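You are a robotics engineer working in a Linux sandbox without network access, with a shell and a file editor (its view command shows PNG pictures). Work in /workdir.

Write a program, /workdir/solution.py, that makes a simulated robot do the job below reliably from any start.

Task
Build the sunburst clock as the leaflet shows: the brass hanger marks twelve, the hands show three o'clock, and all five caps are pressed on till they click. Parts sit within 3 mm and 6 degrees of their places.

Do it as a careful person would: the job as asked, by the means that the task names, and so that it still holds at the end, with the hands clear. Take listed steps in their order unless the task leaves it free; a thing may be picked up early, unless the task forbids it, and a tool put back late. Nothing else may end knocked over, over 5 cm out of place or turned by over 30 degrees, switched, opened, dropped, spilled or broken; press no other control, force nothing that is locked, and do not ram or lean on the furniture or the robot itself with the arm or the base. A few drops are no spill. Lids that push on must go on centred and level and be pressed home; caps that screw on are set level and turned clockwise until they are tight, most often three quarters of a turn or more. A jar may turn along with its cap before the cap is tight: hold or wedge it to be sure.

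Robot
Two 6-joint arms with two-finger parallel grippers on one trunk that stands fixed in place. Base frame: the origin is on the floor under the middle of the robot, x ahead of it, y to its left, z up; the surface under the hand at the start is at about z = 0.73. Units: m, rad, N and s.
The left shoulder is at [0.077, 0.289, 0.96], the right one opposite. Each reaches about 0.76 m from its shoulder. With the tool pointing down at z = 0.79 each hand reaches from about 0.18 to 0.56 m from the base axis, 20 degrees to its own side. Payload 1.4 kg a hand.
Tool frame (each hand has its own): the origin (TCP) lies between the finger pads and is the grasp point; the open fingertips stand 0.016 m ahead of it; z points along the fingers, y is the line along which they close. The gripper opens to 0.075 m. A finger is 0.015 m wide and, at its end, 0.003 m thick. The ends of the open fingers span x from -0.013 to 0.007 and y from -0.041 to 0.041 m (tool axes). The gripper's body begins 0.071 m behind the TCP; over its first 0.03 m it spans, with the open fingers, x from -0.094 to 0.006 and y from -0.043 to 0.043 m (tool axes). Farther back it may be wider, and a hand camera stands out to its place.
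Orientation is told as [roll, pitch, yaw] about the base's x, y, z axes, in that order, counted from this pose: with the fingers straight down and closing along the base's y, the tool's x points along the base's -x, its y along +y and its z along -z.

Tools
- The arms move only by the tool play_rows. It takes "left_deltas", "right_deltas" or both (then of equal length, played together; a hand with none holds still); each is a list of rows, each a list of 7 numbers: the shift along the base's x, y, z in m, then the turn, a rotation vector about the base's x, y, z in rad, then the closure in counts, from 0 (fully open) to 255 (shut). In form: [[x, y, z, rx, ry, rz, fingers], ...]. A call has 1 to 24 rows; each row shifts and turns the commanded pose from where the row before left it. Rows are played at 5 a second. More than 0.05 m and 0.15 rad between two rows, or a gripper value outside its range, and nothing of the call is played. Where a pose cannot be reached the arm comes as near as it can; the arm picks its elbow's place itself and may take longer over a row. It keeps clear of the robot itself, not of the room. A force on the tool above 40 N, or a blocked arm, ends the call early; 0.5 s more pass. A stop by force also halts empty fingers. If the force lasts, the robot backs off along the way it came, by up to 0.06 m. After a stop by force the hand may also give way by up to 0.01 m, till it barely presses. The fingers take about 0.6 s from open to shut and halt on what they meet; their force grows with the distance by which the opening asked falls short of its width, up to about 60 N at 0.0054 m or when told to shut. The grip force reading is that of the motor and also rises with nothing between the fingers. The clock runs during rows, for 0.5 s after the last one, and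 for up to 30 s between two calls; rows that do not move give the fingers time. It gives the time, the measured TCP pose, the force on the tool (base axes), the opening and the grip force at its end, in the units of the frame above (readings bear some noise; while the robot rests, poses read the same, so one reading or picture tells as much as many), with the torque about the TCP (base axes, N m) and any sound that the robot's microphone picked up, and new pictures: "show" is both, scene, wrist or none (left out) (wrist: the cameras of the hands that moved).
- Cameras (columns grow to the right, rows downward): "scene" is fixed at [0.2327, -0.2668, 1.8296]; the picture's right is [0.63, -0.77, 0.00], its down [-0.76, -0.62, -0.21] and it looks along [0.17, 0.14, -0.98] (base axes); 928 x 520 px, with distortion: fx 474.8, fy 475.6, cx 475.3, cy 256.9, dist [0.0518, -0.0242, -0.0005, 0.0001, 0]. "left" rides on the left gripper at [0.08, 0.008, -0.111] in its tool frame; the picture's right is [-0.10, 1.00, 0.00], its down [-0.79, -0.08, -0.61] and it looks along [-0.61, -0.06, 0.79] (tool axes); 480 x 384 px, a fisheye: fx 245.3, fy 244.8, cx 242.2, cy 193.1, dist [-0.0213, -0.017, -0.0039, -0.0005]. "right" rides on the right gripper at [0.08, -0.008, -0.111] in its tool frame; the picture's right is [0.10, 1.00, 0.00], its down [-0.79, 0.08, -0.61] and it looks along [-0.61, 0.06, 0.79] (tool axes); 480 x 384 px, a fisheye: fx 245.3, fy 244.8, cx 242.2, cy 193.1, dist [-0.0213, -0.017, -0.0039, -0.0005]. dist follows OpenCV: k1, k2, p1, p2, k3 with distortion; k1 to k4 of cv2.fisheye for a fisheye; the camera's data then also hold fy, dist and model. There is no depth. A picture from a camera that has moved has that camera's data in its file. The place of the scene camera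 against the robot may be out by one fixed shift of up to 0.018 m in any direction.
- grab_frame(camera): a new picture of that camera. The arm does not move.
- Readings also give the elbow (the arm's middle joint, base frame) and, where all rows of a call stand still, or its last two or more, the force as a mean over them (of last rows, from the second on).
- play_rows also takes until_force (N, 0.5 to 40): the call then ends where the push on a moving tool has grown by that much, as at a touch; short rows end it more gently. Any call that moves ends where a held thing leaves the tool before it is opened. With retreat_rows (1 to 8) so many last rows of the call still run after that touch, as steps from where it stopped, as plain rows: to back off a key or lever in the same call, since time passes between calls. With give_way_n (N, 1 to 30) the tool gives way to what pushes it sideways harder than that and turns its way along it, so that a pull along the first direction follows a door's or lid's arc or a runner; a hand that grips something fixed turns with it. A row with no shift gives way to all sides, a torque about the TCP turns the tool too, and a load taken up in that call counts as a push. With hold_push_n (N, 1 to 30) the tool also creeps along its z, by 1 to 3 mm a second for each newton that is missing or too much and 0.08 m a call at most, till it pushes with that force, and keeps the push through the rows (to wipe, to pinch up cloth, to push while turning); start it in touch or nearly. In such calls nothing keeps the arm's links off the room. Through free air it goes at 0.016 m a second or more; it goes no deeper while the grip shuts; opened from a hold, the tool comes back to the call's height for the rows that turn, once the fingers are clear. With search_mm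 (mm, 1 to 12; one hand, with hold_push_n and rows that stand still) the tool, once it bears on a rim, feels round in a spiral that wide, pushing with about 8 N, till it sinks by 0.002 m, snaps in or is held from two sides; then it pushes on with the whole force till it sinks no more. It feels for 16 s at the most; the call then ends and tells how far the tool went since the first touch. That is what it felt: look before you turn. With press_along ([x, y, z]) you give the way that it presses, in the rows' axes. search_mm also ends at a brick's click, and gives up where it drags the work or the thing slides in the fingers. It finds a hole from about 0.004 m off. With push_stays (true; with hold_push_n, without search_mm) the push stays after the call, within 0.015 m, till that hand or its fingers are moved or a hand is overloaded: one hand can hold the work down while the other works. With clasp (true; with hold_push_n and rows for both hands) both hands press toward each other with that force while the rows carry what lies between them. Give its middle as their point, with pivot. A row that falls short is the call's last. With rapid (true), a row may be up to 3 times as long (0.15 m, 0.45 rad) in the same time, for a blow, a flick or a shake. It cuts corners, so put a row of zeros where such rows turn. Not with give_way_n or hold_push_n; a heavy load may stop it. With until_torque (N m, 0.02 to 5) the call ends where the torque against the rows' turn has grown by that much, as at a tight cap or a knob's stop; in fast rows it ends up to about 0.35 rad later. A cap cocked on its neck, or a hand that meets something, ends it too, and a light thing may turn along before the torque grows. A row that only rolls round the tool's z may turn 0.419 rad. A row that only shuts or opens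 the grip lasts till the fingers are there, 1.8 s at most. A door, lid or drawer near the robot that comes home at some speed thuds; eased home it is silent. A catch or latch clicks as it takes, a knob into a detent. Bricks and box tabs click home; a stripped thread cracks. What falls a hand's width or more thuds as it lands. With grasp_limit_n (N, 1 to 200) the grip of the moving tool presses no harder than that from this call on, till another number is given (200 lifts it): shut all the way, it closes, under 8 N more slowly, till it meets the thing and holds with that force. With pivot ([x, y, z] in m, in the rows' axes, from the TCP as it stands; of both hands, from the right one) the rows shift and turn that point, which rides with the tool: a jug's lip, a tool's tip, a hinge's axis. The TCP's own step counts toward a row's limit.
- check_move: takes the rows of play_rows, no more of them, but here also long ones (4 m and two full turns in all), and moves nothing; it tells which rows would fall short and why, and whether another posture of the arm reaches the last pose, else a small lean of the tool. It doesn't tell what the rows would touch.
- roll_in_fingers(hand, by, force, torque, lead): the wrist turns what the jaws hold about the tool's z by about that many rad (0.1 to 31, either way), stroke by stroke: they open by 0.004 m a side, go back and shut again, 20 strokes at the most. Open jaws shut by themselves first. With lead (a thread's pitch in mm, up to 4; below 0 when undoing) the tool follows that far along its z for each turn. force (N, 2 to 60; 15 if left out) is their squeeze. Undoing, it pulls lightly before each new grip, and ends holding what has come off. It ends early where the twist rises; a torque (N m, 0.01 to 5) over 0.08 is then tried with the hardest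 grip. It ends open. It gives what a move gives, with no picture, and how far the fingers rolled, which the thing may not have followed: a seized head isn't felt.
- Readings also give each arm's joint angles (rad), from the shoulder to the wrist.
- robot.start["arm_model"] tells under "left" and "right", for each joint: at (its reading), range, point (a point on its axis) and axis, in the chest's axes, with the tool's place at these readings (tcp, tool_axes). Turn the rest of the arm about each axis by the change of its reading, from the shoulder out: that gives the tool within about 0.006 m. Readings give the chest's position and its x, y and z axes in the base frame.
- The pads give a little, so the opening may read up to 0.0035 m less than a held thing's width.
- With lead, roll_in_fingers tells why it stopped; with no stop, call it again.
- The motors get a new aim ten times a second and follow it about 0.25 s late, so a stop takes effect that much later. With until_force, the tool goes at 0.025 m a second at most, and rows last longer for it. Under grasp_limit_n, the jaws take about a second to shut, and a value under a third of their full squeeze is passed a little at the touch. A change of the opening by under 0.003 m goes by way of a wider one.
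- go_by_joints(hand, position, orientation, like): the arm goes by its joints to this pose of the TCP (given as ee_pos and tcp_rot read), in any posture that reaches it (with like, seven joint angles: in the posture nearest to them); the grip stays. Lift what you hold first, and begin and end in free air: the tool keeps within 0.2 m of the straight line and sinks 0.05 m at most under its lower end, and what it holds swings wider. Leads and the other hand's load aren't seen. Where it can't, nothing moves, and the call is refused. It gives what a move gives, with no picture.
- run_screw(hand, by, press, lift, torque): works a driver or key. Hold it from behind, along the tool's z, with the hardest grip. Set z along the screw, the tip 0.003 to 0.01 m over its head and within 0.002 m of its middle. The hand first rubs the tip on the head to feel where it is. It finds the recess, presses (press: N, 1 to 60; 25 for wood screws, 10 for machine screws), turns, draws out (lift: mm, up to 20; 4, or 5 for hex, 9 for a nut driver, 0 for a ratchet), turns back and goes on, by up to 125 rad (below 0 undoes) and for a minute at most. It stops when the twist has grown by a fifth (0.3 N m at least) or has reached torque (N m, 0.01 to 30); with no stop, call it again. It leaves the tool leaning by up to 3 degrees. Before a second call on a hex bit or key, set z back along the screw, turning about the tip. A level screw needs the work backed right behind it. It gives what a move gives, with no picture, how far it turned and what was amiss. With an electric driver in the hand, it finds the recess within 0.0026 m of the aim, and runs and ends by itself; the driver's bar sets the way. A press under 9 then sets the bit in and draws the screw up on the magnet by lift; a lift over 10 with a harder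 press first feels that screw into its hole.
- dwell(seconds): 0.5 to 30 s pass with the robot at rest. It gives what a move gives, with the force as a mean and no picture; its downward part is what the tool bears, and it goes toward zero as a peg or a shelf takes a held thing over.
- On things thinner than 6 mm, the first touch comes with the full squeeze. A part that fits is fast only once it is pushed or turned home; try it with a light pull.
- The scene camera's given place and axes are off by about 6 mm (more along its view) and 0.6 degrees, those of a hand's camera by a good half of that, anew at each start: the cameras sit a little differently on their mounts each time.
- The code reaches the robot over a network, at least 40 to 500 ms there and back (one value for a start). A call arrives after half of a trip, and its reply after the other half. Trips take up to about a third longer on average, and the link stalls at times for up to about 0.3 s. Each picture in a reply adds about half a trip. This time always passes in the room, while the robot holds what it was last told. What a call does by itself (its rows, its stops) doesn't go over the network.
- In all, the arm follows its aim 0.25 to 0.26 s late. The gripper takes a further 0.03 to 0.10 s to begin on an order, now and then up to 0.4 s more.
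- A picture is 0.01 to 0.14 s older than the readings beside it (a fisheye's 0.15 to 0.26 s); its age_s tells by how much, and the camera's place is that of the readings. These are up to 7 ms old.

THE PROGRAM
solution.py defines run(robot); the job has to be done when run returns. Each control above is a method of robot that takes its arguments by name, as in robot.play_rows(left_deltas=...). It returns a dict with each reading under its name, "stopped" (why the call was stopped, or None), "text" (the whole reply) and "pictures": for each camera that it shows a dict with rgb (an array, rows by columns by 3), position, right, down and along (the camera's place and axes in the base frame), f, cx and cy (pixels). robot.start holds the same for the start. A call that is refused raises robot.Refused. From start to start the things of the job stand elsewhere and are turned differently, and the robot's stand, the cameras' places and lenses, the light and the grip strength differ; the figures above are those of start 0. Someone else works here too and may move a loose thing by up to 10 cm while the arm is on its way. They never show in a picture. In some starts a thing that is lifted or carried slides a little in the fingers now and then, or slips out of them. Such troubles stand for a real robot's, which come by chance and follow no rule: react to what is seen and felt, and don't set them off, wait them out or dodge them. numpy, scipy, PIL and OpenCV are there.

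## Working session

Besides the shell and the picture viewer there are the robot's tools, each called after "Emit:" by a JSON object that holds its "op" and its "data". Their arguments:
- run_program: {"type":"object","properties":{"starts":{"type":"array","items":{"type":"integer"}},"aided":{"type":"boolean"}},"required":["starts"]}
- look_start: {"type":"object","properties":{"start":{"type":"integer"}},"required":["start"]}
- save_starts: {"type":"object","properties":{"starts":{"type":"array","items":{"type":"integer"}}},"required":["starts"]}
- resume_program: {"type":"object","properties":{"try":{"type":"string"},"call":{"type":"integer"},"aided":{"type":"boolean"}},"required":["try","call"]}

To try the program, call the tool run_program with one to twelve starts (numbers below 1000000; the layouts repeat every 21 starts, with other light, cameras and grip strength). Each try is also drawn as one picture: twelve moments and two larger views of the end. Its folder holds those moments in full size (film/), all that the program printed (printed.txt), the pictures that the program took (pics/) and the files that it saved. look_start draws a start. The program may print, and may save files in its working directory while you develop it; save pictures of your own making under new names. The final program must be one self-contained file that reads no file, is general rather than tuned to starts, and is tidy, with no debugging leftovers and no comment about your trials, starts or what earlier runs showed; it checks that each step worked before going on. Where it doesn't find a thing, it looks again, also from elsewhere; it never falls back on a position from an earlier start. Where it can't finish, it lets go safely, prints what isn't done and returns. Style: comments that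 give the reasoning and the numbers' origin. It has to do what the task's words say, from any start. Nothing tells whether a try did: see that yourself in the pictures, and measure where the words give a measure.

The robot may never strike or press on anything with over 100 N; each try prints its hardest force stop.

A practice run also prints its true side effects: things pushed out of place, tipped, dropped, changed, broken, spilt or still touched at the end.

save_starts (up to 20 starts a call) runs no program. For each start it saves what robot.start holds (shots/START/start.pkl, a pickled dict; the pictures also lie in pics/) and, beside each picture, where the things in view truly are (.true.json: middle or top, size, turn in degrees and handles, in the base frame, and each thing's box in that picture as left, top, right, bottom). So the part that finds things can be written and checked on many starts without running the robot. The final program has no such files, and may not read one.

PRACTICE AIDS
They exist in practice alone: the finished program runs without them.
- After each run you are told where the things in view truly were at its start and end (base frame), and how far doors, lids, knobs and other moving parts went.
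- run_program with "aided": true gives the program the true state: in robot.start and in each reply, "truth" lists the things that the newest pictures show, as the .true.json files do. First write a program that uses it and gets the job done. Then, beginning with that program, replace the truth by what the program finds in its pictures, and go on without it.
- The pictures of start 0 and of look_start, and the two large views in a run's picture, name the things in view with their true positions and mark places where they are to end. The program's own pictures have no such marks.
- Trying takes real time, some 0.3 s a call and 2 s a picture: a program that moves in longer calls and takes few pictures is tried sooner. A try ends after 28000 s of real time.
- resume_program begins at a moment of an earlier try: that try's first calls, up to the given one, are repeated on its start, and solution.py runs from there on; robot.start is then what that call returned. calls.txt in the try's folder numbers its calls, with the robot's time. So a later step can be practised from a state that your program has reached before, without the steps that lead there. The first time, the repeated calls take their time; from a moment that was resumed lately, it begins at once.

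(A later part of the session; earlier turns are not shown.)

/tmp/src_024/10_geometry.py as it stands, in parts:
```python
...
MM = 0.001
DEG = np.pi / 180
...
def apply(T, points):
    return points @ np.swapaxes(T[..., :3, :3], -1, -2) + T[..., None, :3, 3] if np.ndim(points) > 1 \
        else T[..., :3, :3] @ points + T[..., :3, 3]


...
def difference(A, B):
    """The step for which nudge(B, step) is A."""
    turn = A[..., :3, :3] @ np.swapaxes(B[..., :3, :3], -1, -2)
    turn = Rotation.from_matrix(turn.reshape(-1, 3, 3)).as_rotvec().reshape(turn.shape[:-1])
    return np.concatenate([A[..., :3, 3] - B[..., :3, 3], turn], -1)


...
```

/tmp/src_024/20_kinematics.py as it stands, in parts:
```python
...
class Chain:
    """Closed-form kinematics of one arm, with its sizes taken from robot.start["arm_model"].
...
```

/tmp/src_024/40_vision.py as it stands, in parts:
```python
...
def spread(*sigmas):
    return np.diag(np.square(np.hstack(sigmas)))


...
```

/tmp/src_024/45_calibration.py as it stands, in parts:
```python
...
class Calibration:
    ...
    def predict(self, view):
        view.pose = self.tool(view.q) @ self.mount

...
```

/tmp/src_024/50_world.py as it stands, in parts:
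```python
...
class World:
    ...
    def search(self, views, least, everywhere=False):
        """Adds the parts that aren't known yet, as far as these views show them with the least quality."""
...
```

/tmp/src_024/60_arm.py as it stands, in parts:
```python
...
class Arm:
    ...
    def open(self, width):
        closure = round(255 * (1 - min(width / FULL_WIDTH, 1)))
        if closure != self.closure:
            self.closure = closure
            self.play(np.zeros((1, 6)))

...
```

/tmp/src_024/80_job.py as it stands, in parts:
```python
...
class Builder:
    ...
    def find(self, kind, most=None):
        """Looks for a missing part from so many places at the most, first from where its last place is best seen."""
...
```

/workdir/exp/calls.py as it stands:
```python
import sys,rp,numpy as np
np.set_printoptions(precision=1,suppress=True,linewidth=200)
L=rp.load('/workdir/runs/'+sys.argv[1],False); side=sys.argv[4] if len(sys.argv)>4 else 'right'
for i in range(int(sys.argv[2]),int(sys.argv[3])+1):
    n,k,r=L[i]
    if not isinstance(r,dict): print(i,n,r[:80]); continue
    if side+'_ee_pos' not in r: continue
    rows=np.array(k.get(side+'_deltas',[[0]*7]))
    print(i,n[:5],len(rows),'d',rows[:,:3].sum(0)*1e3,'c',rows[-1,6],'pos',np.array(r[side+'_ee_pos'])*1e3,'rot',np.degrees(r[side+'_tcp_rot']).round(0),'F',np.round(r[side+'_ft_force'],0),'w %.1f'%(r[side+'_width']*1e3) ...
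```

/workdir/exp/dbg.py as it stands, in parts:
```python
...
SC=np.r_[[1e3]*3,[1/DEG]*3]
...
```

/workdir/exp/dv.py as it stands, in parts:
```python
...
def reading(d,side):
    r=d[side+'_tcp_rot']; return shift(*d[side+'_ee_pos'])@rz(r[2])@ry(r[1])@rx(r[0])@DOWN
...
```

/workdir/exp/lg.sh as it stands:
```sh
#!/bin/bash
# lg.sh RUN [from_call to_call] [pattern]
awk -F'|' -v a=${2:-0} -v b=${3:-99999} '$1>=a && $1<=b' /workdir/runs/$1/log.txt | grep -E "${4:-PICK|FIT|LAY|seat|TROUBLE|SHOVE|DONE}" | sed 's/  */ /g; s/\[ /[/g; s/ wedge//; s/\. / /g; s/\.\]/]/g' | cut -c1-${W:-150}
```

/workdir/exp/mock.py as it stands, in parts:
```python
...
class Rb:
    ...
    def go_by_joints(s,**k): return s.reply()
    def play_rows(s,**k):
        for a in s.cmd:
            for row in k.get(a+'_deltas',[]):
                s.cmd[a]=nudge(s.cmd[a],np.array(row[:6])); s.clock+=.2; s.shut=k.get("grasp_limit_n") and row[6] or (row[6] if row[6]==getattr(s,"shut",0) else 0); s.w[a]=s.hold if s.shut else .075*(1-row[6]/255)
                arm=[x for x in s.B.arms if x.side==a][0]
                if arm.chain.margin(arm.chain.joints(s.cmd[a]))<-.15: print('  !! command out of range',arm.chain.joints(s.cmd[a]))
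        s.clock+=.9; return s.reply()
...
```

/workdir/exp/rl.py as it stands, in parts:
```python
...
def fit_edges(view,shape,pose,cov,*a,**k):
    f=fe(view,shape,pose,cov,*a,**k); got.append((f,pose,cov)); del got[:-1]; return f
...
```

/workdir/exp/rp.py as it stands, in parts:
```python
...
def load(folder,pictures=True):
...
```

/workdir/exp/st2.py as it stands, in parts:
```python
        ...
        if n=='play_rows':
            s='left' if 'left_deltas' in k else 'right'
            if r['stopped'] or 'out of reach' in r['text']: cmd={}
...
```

```bash
cd /workdir/exp; cat > sg2.py <<'E'
from dv import *
res=pickle.load(open('/tmp/sg.pkl','rb'))
rows=[]
for run,E,out in res:
    for side in ('right','left'):
        o=[x for x in out if x[1]==side]
        base=[d[:2]@rad for c,s,q,d,rad,*_ in o if q[2]>1.0]
        if len(base)<4: continue
        for c,s,q,d,rad,sup,n,T in o:
            if q[2]<.8:
                e=E[side]; rows.append((int(run[-3:]),c,q[2],(d[:2]@rad-np.median(base))*1e3,e[6],e[:2]@rad*1e3,np.pi-q[1:4].sum(),sup,n,d[2]*1e3))
r=np.array(rows); r=r[np.argsort(r[:,2])]
for x in r[r[:,2]<.64]: print('%d %4d q2 %.2f off %5.1f p %4.1f s %5.1f lean %3.0f sup %.2f n %3d dz %.1f'%(x[0],x[1],x[2],x[3],x[4]/DEG,x[5],x[6]/DEG,x[7],x[8],x[9]))
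q,off,p,s,lean=r[:,2],r[:,3],r[:,4],r[:,5]*1e-3,r[:,6]
rad=lambda dq: 540*(np.cos((q+dq)/2)-np.cos(q/2))
for name,f in {'p2':p**2,'p2cos2':(p*np.cos(lean))**2,'s2':(s/.19)**2}.items():
    for gn,g in {'cot2':1/np.tan(q)**2,'cos/sin3':np.cos(q)/np.sin(q)**3,'cot':1/np.tan(q)}.items():
        x=least_squares(lambda x:rad(x[0]*f*g)-off,[1.],loss='soft_l1'); print(name,gn,x.x,'cost %.1f'%x.cost)
print('none',least_squares(lambda x:off+0*x,[1.],loss='soft_l1').cost)
E
OMP_NUM_THREADS=1 python3 sg2.py
```

```text
214  533 q2 0.26 off -18.9 p  4.4 s  13.2 lean  43 sup 0.38 n 364 dz 0.3
214  838 q2 0.30 off   5.9 p -1.1 s  -4.0 lean  27 sup 0.34 n 117 dz -3.9
217  141 q2 0.31 off  -4.1 p -3.7 s -14.6 lean   1 sup 0.64 n  35 dz -1.0
214  861 q2 0.34 off  -5.7 p -1.1 s  -4.0 lean  29 sup 0.36 n 126 dz 4.4
220  509 q2 0.35 off   1.7 p -1.7 s   0.2 lean -10 sup 0.37 n 437 dz -2.3
219  709 q2 0.35 off   2.8 p -1.4 s  -3.9 lean  31 sup 0.38 n  91 dz -1.8
216  695 q2 0.35 off  -0.0 p -1.6 s   1.7 lean  35 sup 0.49 n  75 dz 0.5
214  854 q2 0.37 off  -6.5 p -1.1 s  -4.0 lean  28 sup 0.34 n 132 dz 5.3
214  356 q2 0.37 off   0.2 p -1.1 s  -2.9 lean  20 sup 0.37 n 225 dz -3.0
214  526 q2 0.37 off -14.5 p  4.4 s  13.2 lean  42 sup 0.42 n 356 dz 2.3
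219  651 q2 0.38 off   0.1 p -1.4 s  -3.9 lean  32 sup 0.34 n 122 dz 1.3
219  703 q2 0.39 off   0.2 p -1.4 s  -3.9 lean  32 sup 0.38 n 122 dz 1.2
218  291 q2 0.40 off   2.1 p  0.0 s   7.8 lean  34 sup 0.45 n 478 dz -0.8
218  366 q2 0.40 off  -1.0 p -1.0 s   1.9 lean  -0 sup 0.41 n 297 dz -3.1
218 1225 q2 0.42 off  -0.2 p  0.0 s   0.3 lean   8 sup 0.39 n 324 dz -1.2
216  555 q2 0.42 off  -1.9 p -1.6 s   8.1 lean  15 sup 0.49 n 267 dz -0.6
218  360 q2 0.42 off  -0.4 p -1.0 s   1.9 lean  -1 sup 0.41 n 269 dz -1.9
219  661 q2 0.44 off   3.1 p -1.4 s  -3.9 lean  37 sup 0.65 n  50 dz -0.9
211  385 q2 0.44 off   1.1 p -7.0 s -19.1 lean   8 sup 0.46 n 319 dz 4.2
212  247 q2 0.45 off  -5.3 p  4.0 s  23.4 lean  13 sup 0.42 n 422 dz -2.5
218  286 q2 0.45 off   1.9 p  0.0 s   7.8 lean  35 sup 0.47 n 496 dz -1.6
212  364 q2 0.45 off   1.8 p  4.0 s  14.3 lean  34 sup 0.39 n  68 dz -0.9
212  361 q2 0.46 off  -1.6 p  4.0 s  14.3 lean  34 sup 0.57 n  52 dz 0.2
218 1205 q2 0.48 off   0.8 p  0.0 s   0.0 lean  17 sup 0.38 n 388 dz -2.0
216  383 q2 0.48 off  -6.1 p -3.6 s  -5.4 lean   1 sup 0.80 n  37 dz -1.0
211  378 q2 0.50 off -10.8 p -7.0 s -19.0 lean   9 sup 0.39 n 373 dz -3.5
221  314 q2 0.50 off  -1.0 p -4.4 s -19.3 lean  35 sup 0.51 n 213 dz -2.6
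218  412 q2 0.51 off   2.5 p -1.0 s  -4.9 lean  12 sup 0.60 n  78 dz -1.6
215  817 q2 0.52 off   7.2 p -3.5 s  -8.7 lean  36 sup 0.48 n  46 dz -3.0
212  140 q2 0.52 off   1.5 p -2.9 s  -4.6 lean  40 sup 0.56 n  65 dz 0.2
216  910 q2 0.53 off   4.6 p -1.6 s   0.3 lean  37 sup 0.64 n  40 dz -1.2
215  811 q2 0.53 off   3.9 p -3.5 s  -8.7 lean  35 sup 0.37 n  69 dz -0.9
216  549 q2 0.53 off  -2.0 p -1.6 s   8.1 lean  16 sup 0.51 n 261 dz 0.8
218  533 q2 0.53 off   0.4 p -1.0 s   0.7 lean   2 sup 0.36 n 412 dz -1.2
212  371 q2 0.54 off  -1.9 p  4.0 s  14.3 lean  35 sup 0.47 n  68 dz -0.6
219  655 q2 0.54 off   2.8 p -1.4 s  -3.9 lean  37 sup 0.56 n  64 dz 0.3
216  917 q2 0.54 off   1.7 p -1.6 s   0.3 lean  38 sup 0.62 n  52 dz 2.0
221  452 q2 0.54 off   1.7 p -1.6 s  -2.5 lean  34 sup 0.50 n 100 dz -0.1
212  133 q2 0.55 off   0.6 p -2.9 s  -4.6 lean  40 sup 0.55 n  55 dz -0.1
220  524 q2 0.56 off   1.6 p -1.7 s   0.1 lean -10 sup 0.37 n 437 dz -2.6
221  308 q2 0.56 off  -1.3 p -4.4 s -19.3 lean  36 sup 0.45 n 207 dz 1.6
211  462 q2 0.56 off  -5.1 p -7.0 s -21.5 lean   2 sup 0.35 n 396 dz -2.1
220  516 q2 0.56 off   1.4 p -1.7 s   0.1 lean -10 sup 0.36 n 434 dz -2.3
220  521 q2 0.56 off   1.8 p -1.7 s   0.1 lean -11 sup 0.36 n 436 dz -2.3
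212  660 q2 0.56 off  -4.7 p  4.0 s  22.6 lean   9 sup 0.50 n  70 dz -2.3
215  260 q2 0.57 off  -1.5 p -3.5 s  -5.7 lean  -1 sup 0.49 n 111 dz -1.7
216  689 q2 0.57 off   5.2 p -1.6 s   1.7 lean  37 sup 0.44 n  51 dz -0.5
216  377 q2 0.57 off  -4.7 p -3.6 s  -5.4 lean  -0 sup 0.84 n  37 dz -1.3
214  524 q2 0.58 off  -2.6 p  4.4 s  13.2 lean  47 sup 0.38 n 260 dz -2.3
212  241 q2 0.58 off  -3.0 p  4.0 s  23.4 lean  13 sup 0.40 n 412 dz -2.1
212  614 q2 0.59 off  -2.9 p  4.0 s  23.4 lean   6 sup 0.46 n 225 dz -2.3
210  274 q2 0.59 off   0.8 p  0.5 s   2.1 lean  21 sup 0.40 n 228 dz -1.6
211  406 q2 0.60 off  -4.4 p -7.0 s -22.9 lean   2 sup 0.41 n 385 dz -1.9
212  622 q2 0.60 off  -2.2 p  4.0 s  23.4 lean   7 sup 0.49 n 241 dz -3.3
221  457 q2 0.61 off   2.2 p -1.6 s  -2.5 lean  35 sup 0.49 n  99 dz -1.9
213  301 q2 0.61 off   1.5 p -2.8 s  -8.6 lean  14 sup 0.53 n 330 dz -2.2
211  574 q2 0.62 off   1.7 p  2.1 s  10.0 lean  15 sup 0.47 n 365 dz -1.4
220  514 q2 0.62 off   1.7 p -1.7 s   0.1 lean  -9 sup 0.35 n 436 dz -2.4
214  502 q2 0.63 off   0.1 p -1.1 s  -3.8 lean  41 sup 0.42 n  74 dz 0.5
216  818 q2 0.63 off   3.7 p -1.6 s  -1.0 lean  35 sup 0.39 n  77 dz -1.9
221  132 q2 0.63 off   0.8 p -1.6 s  -4.3 lean  34 sup 0.42 n 163 dz -0.3
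213  543 q2 0.63 off  -1.5 p  2.4 s  15.3 lean  24 sup 0.72 n  97 dz -0.6
213  549 q2 0.63 off  -0.8 p  2.4 s  15.3 lean  25 sup 0.74 n  96 dz -0.7
212  653 q2 0.64 off  -3.6 p  4.0 s  22.6 lean   9 sup 0.55 n  59 dz -4.0
214  272 q2 0.64 off   0.2 p -1.1 s  -3.3 lean   6 sup 0.35 n 509 dz -3.0
p2 cot2 [1.8] cost 219.2
p2 cos/sin3 [0.86] cost 212.6
p2 cot [2.3] cost 225.2
p2cos2 cot2 [1.85] cost 220.2
p2cos2 cos/sin3 [0.84] cost 218.1
p2cos2 cot [2.39] cost 224.8
s2 cot2 [1.41] cost 218.0
s2 cos/sin3 [0.61] cost 217.4
s2 cot [2.02] cost 219.9
none 265.62431242423713
```

```bash
cd /workdir; python3 - <<'E'
import glob,re,collections
after=collections.defaultdict(list); before=collections.defaultdict(list)
for f in sorted(glob.glob('runs/02[34]_*/log.txt')):
    L=open(f).read().split('\n'); state=None
    for l in L:
        if ' FIT ' in l: state='fit'
        if ' PICK ' in l or 'SHOVE' in l: state='pick'
        m=re.search(r'seen ([a-z ]+) ([0-9.]+) \[',l)
        if m: (after if state=='fit' else before)[m[1]].append(float(m[2]))
import numpy as np
for name,d in (('after fit',after),('before pick',before)):
    print(name)
    for k,v in d.items(): print('  ',k,len(v),sorted(v)[:14],np.median(v))
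E
cd exp; cat > lb.py <<'E'
from dv import *
import glob
for f in sorted(glob.glob('/tmp/st/024_start214_*.pkl')):
    B,view,blockers=pickle.load(open(f,'rb')); W=B.world; arm=B.active; cal=arm.calibration; cal.predict(view)
    more=blockers+[(p.kind.shape,p.pose) for p in W.parts if p.fitted]
    out=[]
    for b in (blockers,more):
        t=time.process_time(); r=fit_edges(view,W.landmarks,W.board,spread([1.2*MM]*3,[.2*DEG]*3),b); out.append('%.2f n%d %s %.2fs'%(r.support,r.count,(difference(r.pose,W.board)*SC).round(1),time.process_time()-t))
    print(f[-7:-4],*out)
E
OMP_NUM_THREADS=1 python3 lb.py
```

```text
after fit
   padauk wedge 96 [0.47, 0.47, 0.5, 0.5, 0.52, 0.52, 0.52, 0.52, 0.52, 0.53, 0.53, 0.53, 0.53, 0.54] 0.62
   rosette 19 [0.54, 0.62, 0.64, 0.65, 0.65, 0.66, 0.66, 0.66, 0.67, 0.68, 0.69, 0.72, 0.72, 0.72] 0.68
   hour hand 18 [0.43, 0.46, 0.49, 0.53, 0.57, 0.57, 0.58, 0.58, 0.58, 0.61, 0.62, 0.63, 0.64, 0.65] 0.595
   minute hand 18 [0.34, 0.35, 0.38, 0.4, 0.4, 0.41, 0.43, 0.43, 0.44, 0.45, 0.45, 0.47, 0.47, 0.48] 0.445
before pick
   padauk wedge 308 [0.0, 0.0, 0.08, 0.11, 0.11, 0.12, 0.13, 0.13, 0.14, 0.14, 0.14, 0.15, 0.16, 0.19] 0.76
   maple wedge 213 [0.0, 0.0, 0.01, 0.01, 0.03, 0.04, 0.04, 0.04, 0.07, 0.09, 0.16, 0.16, 0.16, 0.17] 0.72
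   walnut wedge 153 [0.0, 0.22, 0.26, 0.31, 0.33, 0.51, 0.52, 0.52, 0.53, 0.53, 0.54, 0.55, 0.55, 0.55] 0.75
   cap 207 [0.08, 0.12, 0.15, 0.16, 0.17, 0.19, 0.19, 0.2, 0.2, 0.21, 0.23, 0.23, 0.24, 0.25] 0.71
   upturned cap 43 [0.11, 0.21, 0.24, 0.24, 0.32, 0.32, 0.33, 0.35, 0.36, 0.44, 0.46, 0.47, 0.47, 0.5] 0.56
   lying cap 42 [0.12, 0.13, 0.21, 0.23, 0.25, 0.28, 0.28, 0.34, 0.4, 0.45, 0.46, 0.5, 0.51, 0.52] 0.61
   rosette 43 [0.34, 0.42, 0.44, 0.44, 0.44, 0.45, 0.46, 0.48, 0.48, 0.49, 0.49, 0.5, 0.51, 0.51] 0.61
   hour hand 19 [0.35, 0.37, 0.42, 0.45, 0.45, 0.5, 0.5, 0.51, 0.52, 0.52, 0.53, 0.54, 0.56, 0.56] 0.52
   minute hand 23 [0.36, 0.37, 0.38, 0.39, 0.4, 0.4, 0.42, 0.42, 0.42, 0.43, 0.43, 0.43, 0.44, 0.44] 0.43
947 0.62 n39 [ 0.9  0.2  0.4  0.1 -0.   0. ] 0.01s 0.62 n39 [ 0.9  0.2  0.4  0.1 -0.   0. ] 0.01s
950 0.63 n203 [ 0.1 -0.9 -0.8 -0.3  0.3 -0.2] 0.02s 0.63 n203 [ 0.1 -0.9 -0.8 -0.3  0.3 -0.2] 0.02s
954 0.62 n196 [ 0.1  1.  -0.5 -0.2  0.1  0.1] 0.01s 0.62 n196 [ 0.1  1.  -0.5 -0.2  0.1  0.1] 0.02s
957 0.60 n193 [ 0.1 -0.6 -0.9 -0.4  0.2 -0.1] 0.02s 0.60 n193 [ 0.1 -0.6 -0.9 -0.4  0.2 -0.1] 0.02s
959 0.59 n197 [-0.3 -0.  -0.9 -0.2  0.2  0. ] 0.01s 0.59 n197 [-0.3 -0.  -0.9 -0.2  0.2  0. ] 0.02s
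965 0.59 n198 [-0.1 -0.4 -1.  -0.2  0.2 -0.1] 0.01s 0.59 n198 [-0.1 -0.4 -1.  -0.2  0.2 -0.1] 0.02s
967 0.32 n380 [ 0.5 -2.2  0.1 -0.2  0.1  0. ] 0.01s 0.60 n177 [ 0.5 -2.3  0.  -0.2  0.1  0. ] 0.01s
969 0.34 n685 [-0.5 -0.2 -1.5 -0.2  0.3 -0.1] 0.01s 0.64 n316 [-0.4 -0.3 -1.7 -0.1  0.2 -0.1] 0.01s
973 0.34 n661 [-1.2 -0.2 -0.6 -0.   0.4  0.2] 0.01s 0.57 n324 [-1.2 -0.2 -0.9 -0.   0.5  0.2] 0.01s
```

```bash
cd /workdir; for s in 210 212 213 214 215 216 217 218 219 220 221; do echo "== $s: picks $(grep -c PICK runs/024_start$s/log.txt) shoves $(grep -c SHOVE runs/024_start$s/log.txt) fits $(grep -c ' FIT' runs/024_start$s/log.txt) lay $(grep -c ' LAY' runs/024_start$s/log.txt) nofit $(grep -c 'no longer' runs/024_start$s/log.txt) drops $(grep -c ' drop ' runs/024_start$s/log.txt) tries $(grep -c 'try sunk' runs/024_start$s/log.txt)"; grep TROUBLE runs/024_start$s/log.txt | head -8 | cut -c1-120; done
```

```text
== 210: picks 29 shoves 2 fits 20 lay 8 nofit 0 drops 8 tries 22
== 212: picks 30 shoves 1 fits 20 lay 8 nofit 0 drops 8 tries 25
355|606 TROUBLE the fingers missed the maple wedge
== 213: picks 28 shoves 0 fits 20 lay 8 nofit 0 drops 8 tries 22
== 214: picks 37 shoves 5 fits 20 lay 11 nofit 5 drops 9 tries 20
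60|109 TROUBLE the right arm stopped: stopped in row 8 (right hand): the held thing left the tool; the commanded pose is
221|377 TROUBLE the maple wedge was left behind
410|698 TROUBLE the right arm stopped: stopped in row 24 (right hand): the held thing left the tool; the commanded pose 
1020|1768 TROUBLE no loose minute hand is to be seen
1071|1867 TROUBLE no loose minute hand is to be seen
1120|1963 TROUBLE no loose minute hand is to be seen
1169|2059 TROUBLE no loose minute hand is to be seen
1220|2155 TROUBLE no loose minute hand is to be seen
== 215: picks 41 shoves 3 fits 21 lay 15 nofit 0 drops 9 tries 29
177|324 TROUBLE the fingers didn't get down beside the padauk wedge
347|648 TROUBLE the right arm stopped: stopped in row 5 (right hand): the held thing left the tool; the commanded pose i
857|1607 TROUBLE the cap is out of reach
== 216: picks 31 shoves 6 fits 21 lay 10 nofit 0 drops 8 tries 24
501|983 TROUBLE the right arm stopped: stopped in row 9 (right hand): the held thing left the tool; the commanded pose i
== 217: picks 31 shoves 2 fits 20 lay 11 nofit 0 drops 8 tries 18
== 218: picks 59 shoves 10 fits 22 lay 10 nofit 3 drops 8 tries 37
58|106 TROUBLE the padauk wedge was left behind
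105|190 TROUBLE the right arm stopped: stopped in row 14 (right hand): the held thing left the tool; the commanded pose 
132|230 TROUBLE the right arm stopped: stopped in row 6 (right hand): the held thing left the tool; the commanded pose i
517|894 TROUBLE the right arm stopped: stopped in row 9 (right hand): the held thing left the tool; the commanded pose i
685|1175 TROUBLE the left arm stopped: stopped in row 20 (left hand): the held thing left the tool; the commanded pose i
1170|2043 TROUBLE the left arm stopped: out of reach
1176|2050 TROUBLE the left arm stopped: out of reach
1182|2057 TROUBLE the left arm stopped: out of reach
== 219: picks 47 shoves 0 fits 21 lay 13 nofit 1 drops 8 tries 19
174|302 TROUBLE the right arm stopped: stopped in row 5 (right hand): the held thing left the tool; the commanded pose i
187|320 TROUBLE the fingers missed the padauk wedge
200|338 TROUBLE the right arm stopped: stopped in row 1 (right hand): the held thing left the tool; the commanded pose i
215|360 TROUBLE the right arm stopped: stopped in row 2 (right hand): the held thing left the tool; the commanded pose i
347|563 TROUBLE the fingers didn't get down beside the maple wedge
== 220: picks 33 shoves 6 fits 20 lay 11 nofit 0 drops 8 tries 20
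165|362 TROUBLE the right arm stopped: stopped in row 10 (right hand): the force on the tool passed its limit at 40 N (t
206|452 TROUBLE the right arm stopped: stopped in row 5 (right hand): the held thing left the tool; the commanded pose i
== 221: picks 32 shoves 2 fits 20 lay 10 nofit 0 drops 8 tries 22
```

```bash
cd /workdir; W=175 exp/lg.sh 024_start215 800 900 "PICK|SHOVE|TROUB|seen|fits|gripped|LAY|FIT|DONE" ; W=175 exp/lg.sh 024_start220 150 175 "PICK|SHOVE|TROUB|seen|fits|gripped|LAY|FIT|DONE|miss|behind"; W=175 exp/lg.sh 024_start219 150 260 "PICK|SHOVE|TROUB|seen|fits|gripped|LAY|FIT|DONE";  cd exp;  OMP_NUM_THREADS=1 python3 calls.py 024_start220 160 167 right
```

```text
800|1485 seen upturned cap 0.33 [14.6 3.6 -0.1 -1.7 0.1 -0 ]
800|1485 PICK upturned cap [412.5 4.9 744.8] right cost 4.13 risk 0.13 fine lean 45.0 turn 0.0 z 1.5 w 13.0 27.0
803|1493 seen upturned cap 0.24 [0.3 0.4 0.1 1 1.2 -0 ]
807|1504 PICK cap [670.3 -117.7 735.9] right cost 7.6 risk 2.9 lean 45.86 turn 30.0 z 1.48 w 13.0 27.0
811|1515 seen cap 0.61 [3.1 4.4 -0.4 -0.2 -1.1 0 ]
815|1522 gripped 14.0 [-2.1 -0.8 -1.6]
817|1524 LAY cap [480 -380 739] cost 2.03 onward 0.89 spare 55.39
823|1537 PICK cap [477 -378.8 744.9] right cost 0.85 risk 0.37 direct fine lean 0.0 turn -15.0 z 3.2 w 13.0 27.0
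826|1542 seen cap 0.75 [-0.6 0.3 0 0.3 -0.3 0 ]
832|1554 gripped 14.0 [-0 0.1 -0 ]
834|1555 FIT cap at 9 0.58
850|1587 DONE cap at 9 [0 0 0 0 0 15]
857|1607 TROUBLE the cap is out of reach
860|1611 SHOVE upturned cap [634.2 37.5 740.6] right risk inf gain -0.27 [-0.1 30 0 ] 11.0 lean 45.0 1.62
867|1629 seen upturned cap 0.65 [13.6 -3.4 -6.2 0.6 -44.5 -0.2]
874|1648 PICK cap [411.6 3.7 744.9] right cost 2.22 risk 0.6 direct fine lean 7.0 turn 45.0 z 3.2 w 13.0 27.0
880|1666 seen upturned cap 0.56 [2.7 9.1 -0 1.1 -0.2 -0 ]
880|1666 PICK upturned cap [414.3 12.7 744.9] right cost 4.12 risk 0.12 fine lean 45.0 turn -60.0 z 1.5 w 13.0 27.0
883|1674 seen upturned cap 0.65 [-1.1 -2.3 -0 -1.6 0.5 -0 ]
886|1679 gripped 14.0 [-0.6 -1.1 0.6]
888|1681 LAY lying cap [380 -460 739] cost 2.11 onward 0.3 spare 40.5
897|1701 PICK lying cap [378.9 -458.2 746.3] right cost 4.11 risk 0.11 fine lean 45.0 turn 0.0 z 1.5 w 13.0 27.0
900|1708 seen lying cap 0.68 [0.8 -5.7 0.4 -0.2 -0.1 2 ]
150|319 seen padauk 0.14 [-1.3 1.1 1.3 -1.9 -2.2 -1.8]
152|323 SHOVE padauk [642.1 61.2 736 ] right risk inf gain 7.2 [26.7 14.9 29.5] 11.0 lean 45.0 1.67
159|345 seen padauk 0.75 [-0.9 2 -0.4 0.1 1 0 ]
159|345 miss [-0.2 3.8 -2.4]
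160|348 miss [0.7 1.3 1.8]
161|352 behind [-1.6 -0.8 -2.9]
161|352 behind [-1.6 -0.8 -2.9]
164|356 seen padauk 0.79 [-14.2 -10.3 0.7 0.2 0 -18.1]
164|356 SHOVE padauk [650.6 66.2 736.5] right risk 8.06 gain 2.74 [23.2 19.8 29.5] 6.0 lean 50.0 2.21
165|362 TROUBLE the right arm stopped: stopped in row 10 (right hand): the force on the tool passed its limit at 40 N (the readings are from after the stop); the commanded pos
169|366 SHOVE padauk [650.6 66.2 736.5] right risk 8.06 gain 0.96 [23.2 19.8 29.5] 6.0 lean 50.0 2.22
173|376 seen padauk 0.87 [0.2 -0.9 -0.7 -0.1 -0.1 0.3]
173|376 miss [-3.6 -3.2 -15.8]
174|379 miss [-0.2 -0.7 -2.1]
175|383 behind [0.7 1.2 0.5]
175|383 behind [0.7 1.2 0.5]
150|258 seen padauk 0.69 [-0.3 0.5 0.8 0.3 0.1 -0.2]
156|268 gripped 48.6 [0.3 -0.5 -2.2]
158|270 LAY padauk [380 -360 739] cost 3.01 onward 1.08 spare 17.51
164|281 PICK padauk [377.5 -359.2 745.5] right cost 1.11 risk 0.56 direct fine lean 15.0 turn 0.0 z 5.0 w 43.0 57.0
168|291 seen padauk 0.73 [-0.4 -0.4 0.4 -0.1 0.1 -0.6]
173|300 gripped 41.2 [0.3 -0.1 0.5]
174|302 TROUBLE the right arm stopped: stopped in row 5 (right hand): the held thing left the tool; the commanded pose is now the measured one
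178|306 PICK padauk [377 -363 745] right cost 2.1 risk 1.81 direct fine lean 28.0 turn 0.0 z 5.0 w 43.0 57.0
181|309 seen padauk 0.74 [0.1 1.2 1.3 0.3 0.4 -0 ]
187|320 gripped 33.4 [-0.5 0.3 -1.1]
187|320 TROUBLE the fingers missed the padauk
190|323 PICK padauk [377.1 -361.8 746.4] right cost 2.84 risk 2.03 direct fine lean 11.0 turn 0.0 z 5.0 w 43.0 57.0
193|326 seen padauk 0.68 [-2.4 -20 -0.2 -0.2 -0.9 -12 ]
193|326 PICK padauk [377.2 -382.1 746.2] right cost 3.85 risk 3.51 direct fine lean 22.0 turn 0.0 z 5.0 w 43.0 57.0
195|330 seen padauk 0.77 [-0.2 0 -0.2 -0 0.3 -0.1]
200|338 TROUBLE the right arm stopped: stopped in row 1 (right hand): the held thing left the tool; the commanded pose is now the measured one
204|343 PICK padauk [377.1 -382.1 746 ] right cost 4.92 risk 3.25 direct fine lean 7.0 turn 0.0 z 5.0 w 43.0 57.0
207|346 seen padauk 0.72 [-4.4 -20.4 -0.2 -0.3 -0.3 -1.3]
207|346 PICK padauk [373 -402.5 745.8] right cost 5.43 risk 5.14 direct fine lean 28.0 turn 0.0 z 5.0 w 43.0 57.0
209|350 seen padauk 0.73 [-0.3 -0.9 0.1 0.3 0.5 -0 ]
215|360 TROUBLE the right arm stopped: stopped in row 2 (right hand): the held thing left the tool; the commanded pose is now the measured one
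219|364 PICK padauk [372.7 -403.5 745.9] right cost 6.66 risk 5.84 direct fine lean 11.0 turn 0.0 z 5.0 w 43.0 57.0
222|367 seen padauk 0.22 [6.4 -10.1 0.3 0.8 -1.1 -3.5]
222|367 PICK padauk [363.8 -438.6 745.9] right cost 1.11 risk 0.58 direct fine lean 15.0 turn 0.0 z 5.0 w 43.0 57.0
224|371 seen padauk 0.67 [-0.2 0.5 0.2 0.5 -0.2 0.1]
230|381 gripped 40.0 [0.4 -0.3 0.6]
232|383 FIT padauk at 12 0.82
246|405 seen padauk 0.75 [0.1 -0.1 -0.4 -0.1 -0.4 0.2]
246|405 DONE padauk at 12 [0.1 -0.1 -0.4 -0.1 -0.4 0.2]
246|405 PICK maple [347 -511.1 744.4] right cost 0.68 risk 0.37 direct fine lean 0.0 turn 0.0 z 8.0 w 43.0 57.0
249|411 seen maple 0.77 [-2 -0.6 1.6 -2.4 2.2 -0.6]
252|415 gripped 43.2 [1.1 -1.5 1.4]
254|417 FIT maple at 7 0.39
160 play_ 7 d [ 0.2  3.5 -2.4] c 255.0 pos [609.4  23.3 764.6] rot [-44.   1. 120.] F [-4. -3.  1.] w 0.0  
161 play_ 13 d [ 40.6  -3.3 -20.3] c 255.0 pos [651.7  24.3 754.5] rot [-45.   1. 119.] F [-8. -4.  2.] w 0.0  
162 play_ 6 d [-6.1  6.1 39.1] c 255.0 pos [646.   25.7 776.6] rot [-44.   1. 120.] F [ 7.  4. -3.] w 0.0  
163 play_ 1 d [0. 0. 0.] c 85.0 pos [646.2  24.8 776.1] rot [-44.   1. 120.] F [ 2.  1. -1.] w 50.2  
165 play_ 10 d [-15.6  -2.4 -29.1] c 85.0 pos [630.8  25.6 768.9] rot [-50.   1. 119.] F [ 0. -0.  0.] w 50.2  stopped in row 10 (right hand): the forc
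166 go_by 1 d [0. 0. 0.] c 0 pos [630.8  25.6 768.9] rot [-50.   1. 119.] F [ 0. -0. -1.] w 50.2  
167 play_ 1 d [0. 0. 0.] c 50.0 pos [633.3  27.4 773.3] rot [-51.   1. 119.] F [-0. -0. -1.] w 60.3  
```

```bash
cd /workdir/exp; cat > wr.py <<'E'
from dv import *
import glob
ok=[];bad=[]
for f in sorted(glob.glob('/workdir/runs/02[1-4]_*')):
    try: L=rp.load(f,False)
    except Exception: continue
    ch={s:Chain(L[0][2],s) for s in ('left','right')}
    for c,(n,k,r) in enumerate(L):
        if n!='play_rows' or not isinstance(r,dict): continue
        s='left' if 'left_deltas' in k else 'right'; T=reading(r,s); w=apply(T,-ch[s].tcp); sg=1 if s=='right' else -1
        row=(f[-12:],c,s,(w*(1,sg,1)*1e3).round(),(T[:3,3]*1e3).round(),(np.array(r[s+'_elbow'])*(1,sg,1)*1e3).round())
        if 'out of reach' in r['text']: bad.append(row+(r['text'][r['text'].find('out of reach')-60:][:200].replace('\n',' '),))
        elif abs(w[1])<.36: ok.append(row)
print(ch['left'].tcp)
seen=set()
for o in sorted(ok,key=lambda o:o[3][0])[:400]:
    key=(o[0],o[2],o[1]//15)
    if key not in seen and len(seen)<16: seen.add(key); print(*o)
print('bad'); seen=set()
for b in bad:
    key=(b[0],b[1]//30)
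    if key not in seen: seen.add(key); print(*b[:6],b[6] if len(seen)<3 else '')
E
OMP_NUM_THREADS=1 python3 wr.py
```

```text
[ 0.04 -0.    0.17]
024_start218 1171 left [153. 212. 913.] [ 296. -184.  821.] [ 106.  -48. 1078.]
024_start218 1185 left [166. 232. 929.] [ 308. -202.  837.] [ 112.  -40. 1059.]
024_start218 1251 left [171. 213. 898.] [ 303. -208.  787.] [ 115.  -46. 1071.]
024_start218 1261 left [175. 177. 889.] [ 303. -205.  778.] [ 117.  -63. 1100.]
/022_start13 431 left [182. 215. 888.] [ 332. -204.  805.] [ 124.  -31. 1025.]
/022_start13 605 left [183. 206. 889.] [ 333. -208.  804.] [ 123.  -40. 1051.]
024_start218 1140 left [193. 221. 896.] [ 309. -212.  769.] [ 127.  -40. 1048.]
024_start218 1204 left [205. 223. 909.] [ 308. -214.  772.] [ 133.  -36. 1031.]
/023_start18 532 right [216. -78. 916.] [ 222. -110.  747.] [ 134. -195. 1201.]
/023_start18 560 right [216. -33. 917.] [219. -63. 748.] [ 135. -171. 1190.]
024_start218 1224 left [216. 212. 918.] [ 327. -211.  786.] [ 140.  -37. 1030.]
024_start218 1325 left [218. 208. 916.] [ 314. -210.  774.] [ 139.  -47. 1058.]
024_start218 1317 right [227. -97. 865.] [ 309. -208.  761.] [ 170. -167. 1175.]
024_start218 1169 left [232. 220. 924.] [ 366. -180.  824.] [ 144.  -45. 1048.]
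/022_start11 540 right [234. -83. 935.] [ 230. -112.  765.] [ 134. -208. 1205.]
/023_start19 456 right [ 237. -318.  914.] [ 230. -260.  752.] [ 135. -308. 1218.]
bad
021_start111 77 left [ 511. -159.  907.] [391. 176. 785.] [ 316. -220. 1049.] , 1.477, 0.101] left_elbow: [0.3159, 0.22, 1.049] left hand out of reach, approached as far as the arm can: row 7 (row 7: joint 4 at its end (1 is at the shoulder); short by 0.006 m and 0.0 rad) right
/021_start27 149 left [ 561. -372.  927.] [472. 345. 782.] [ 334. -339. 1021.]  1.524, 0.134] left_elbow: [0.334, 0.339, 1.0211] left hand out of reach, approached as far as the arm can: row 8 (row 8: joint 4 at its end (1 is at the shoulder); short by 0.004 m and 0.052 rad) rig
/021_start27 155 left [ 547. -372.  944.] [452. 343. 803.] [ 325. -339. 1051.] 
/022_start11 480 right [ 550. -283.  925.] [ 455. -223.  796.] [ 331. -291. 1042.] 
/022_start13 429 left [181. 215. 890.] [ 332. -205.  806.] [ 123.  -32. 1026.] 
/022_start13 555 right [ 274. -193.  928.] [ 308. -204.  760.] [ 136. -262. 1216.] 
/022_start13 603 left [183. 207. 889.] [ 332. -208.  804.] [ 123.  -40. 1051.] 
s/022_start9 386 right [492. -46. 929.] [ 465. -162.  805.] [ 297. -161. 1030.] 
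/023_start18 218 right [ 201. -481.  980.] [ 218. -441.  813.] [  82. -329. 1223.] 
/023_start18 253 right [ 207. -444.  952.] [ 224. -437.  781.] [  84. -323. 1224.] 
024_start211 992 right [ 265. -385.  947.] [ 262. -304.  796.] [ 119. -324. 1220.] 
024_start218 1170 left [167. 245. 895.] [ 310. -218.  804.] [ 113.  -29. 1025.] 
024_start218 1249 left [171. 213. 899.] [ 302. -209.  788.] [ 115.  -47. 1072.] 
```

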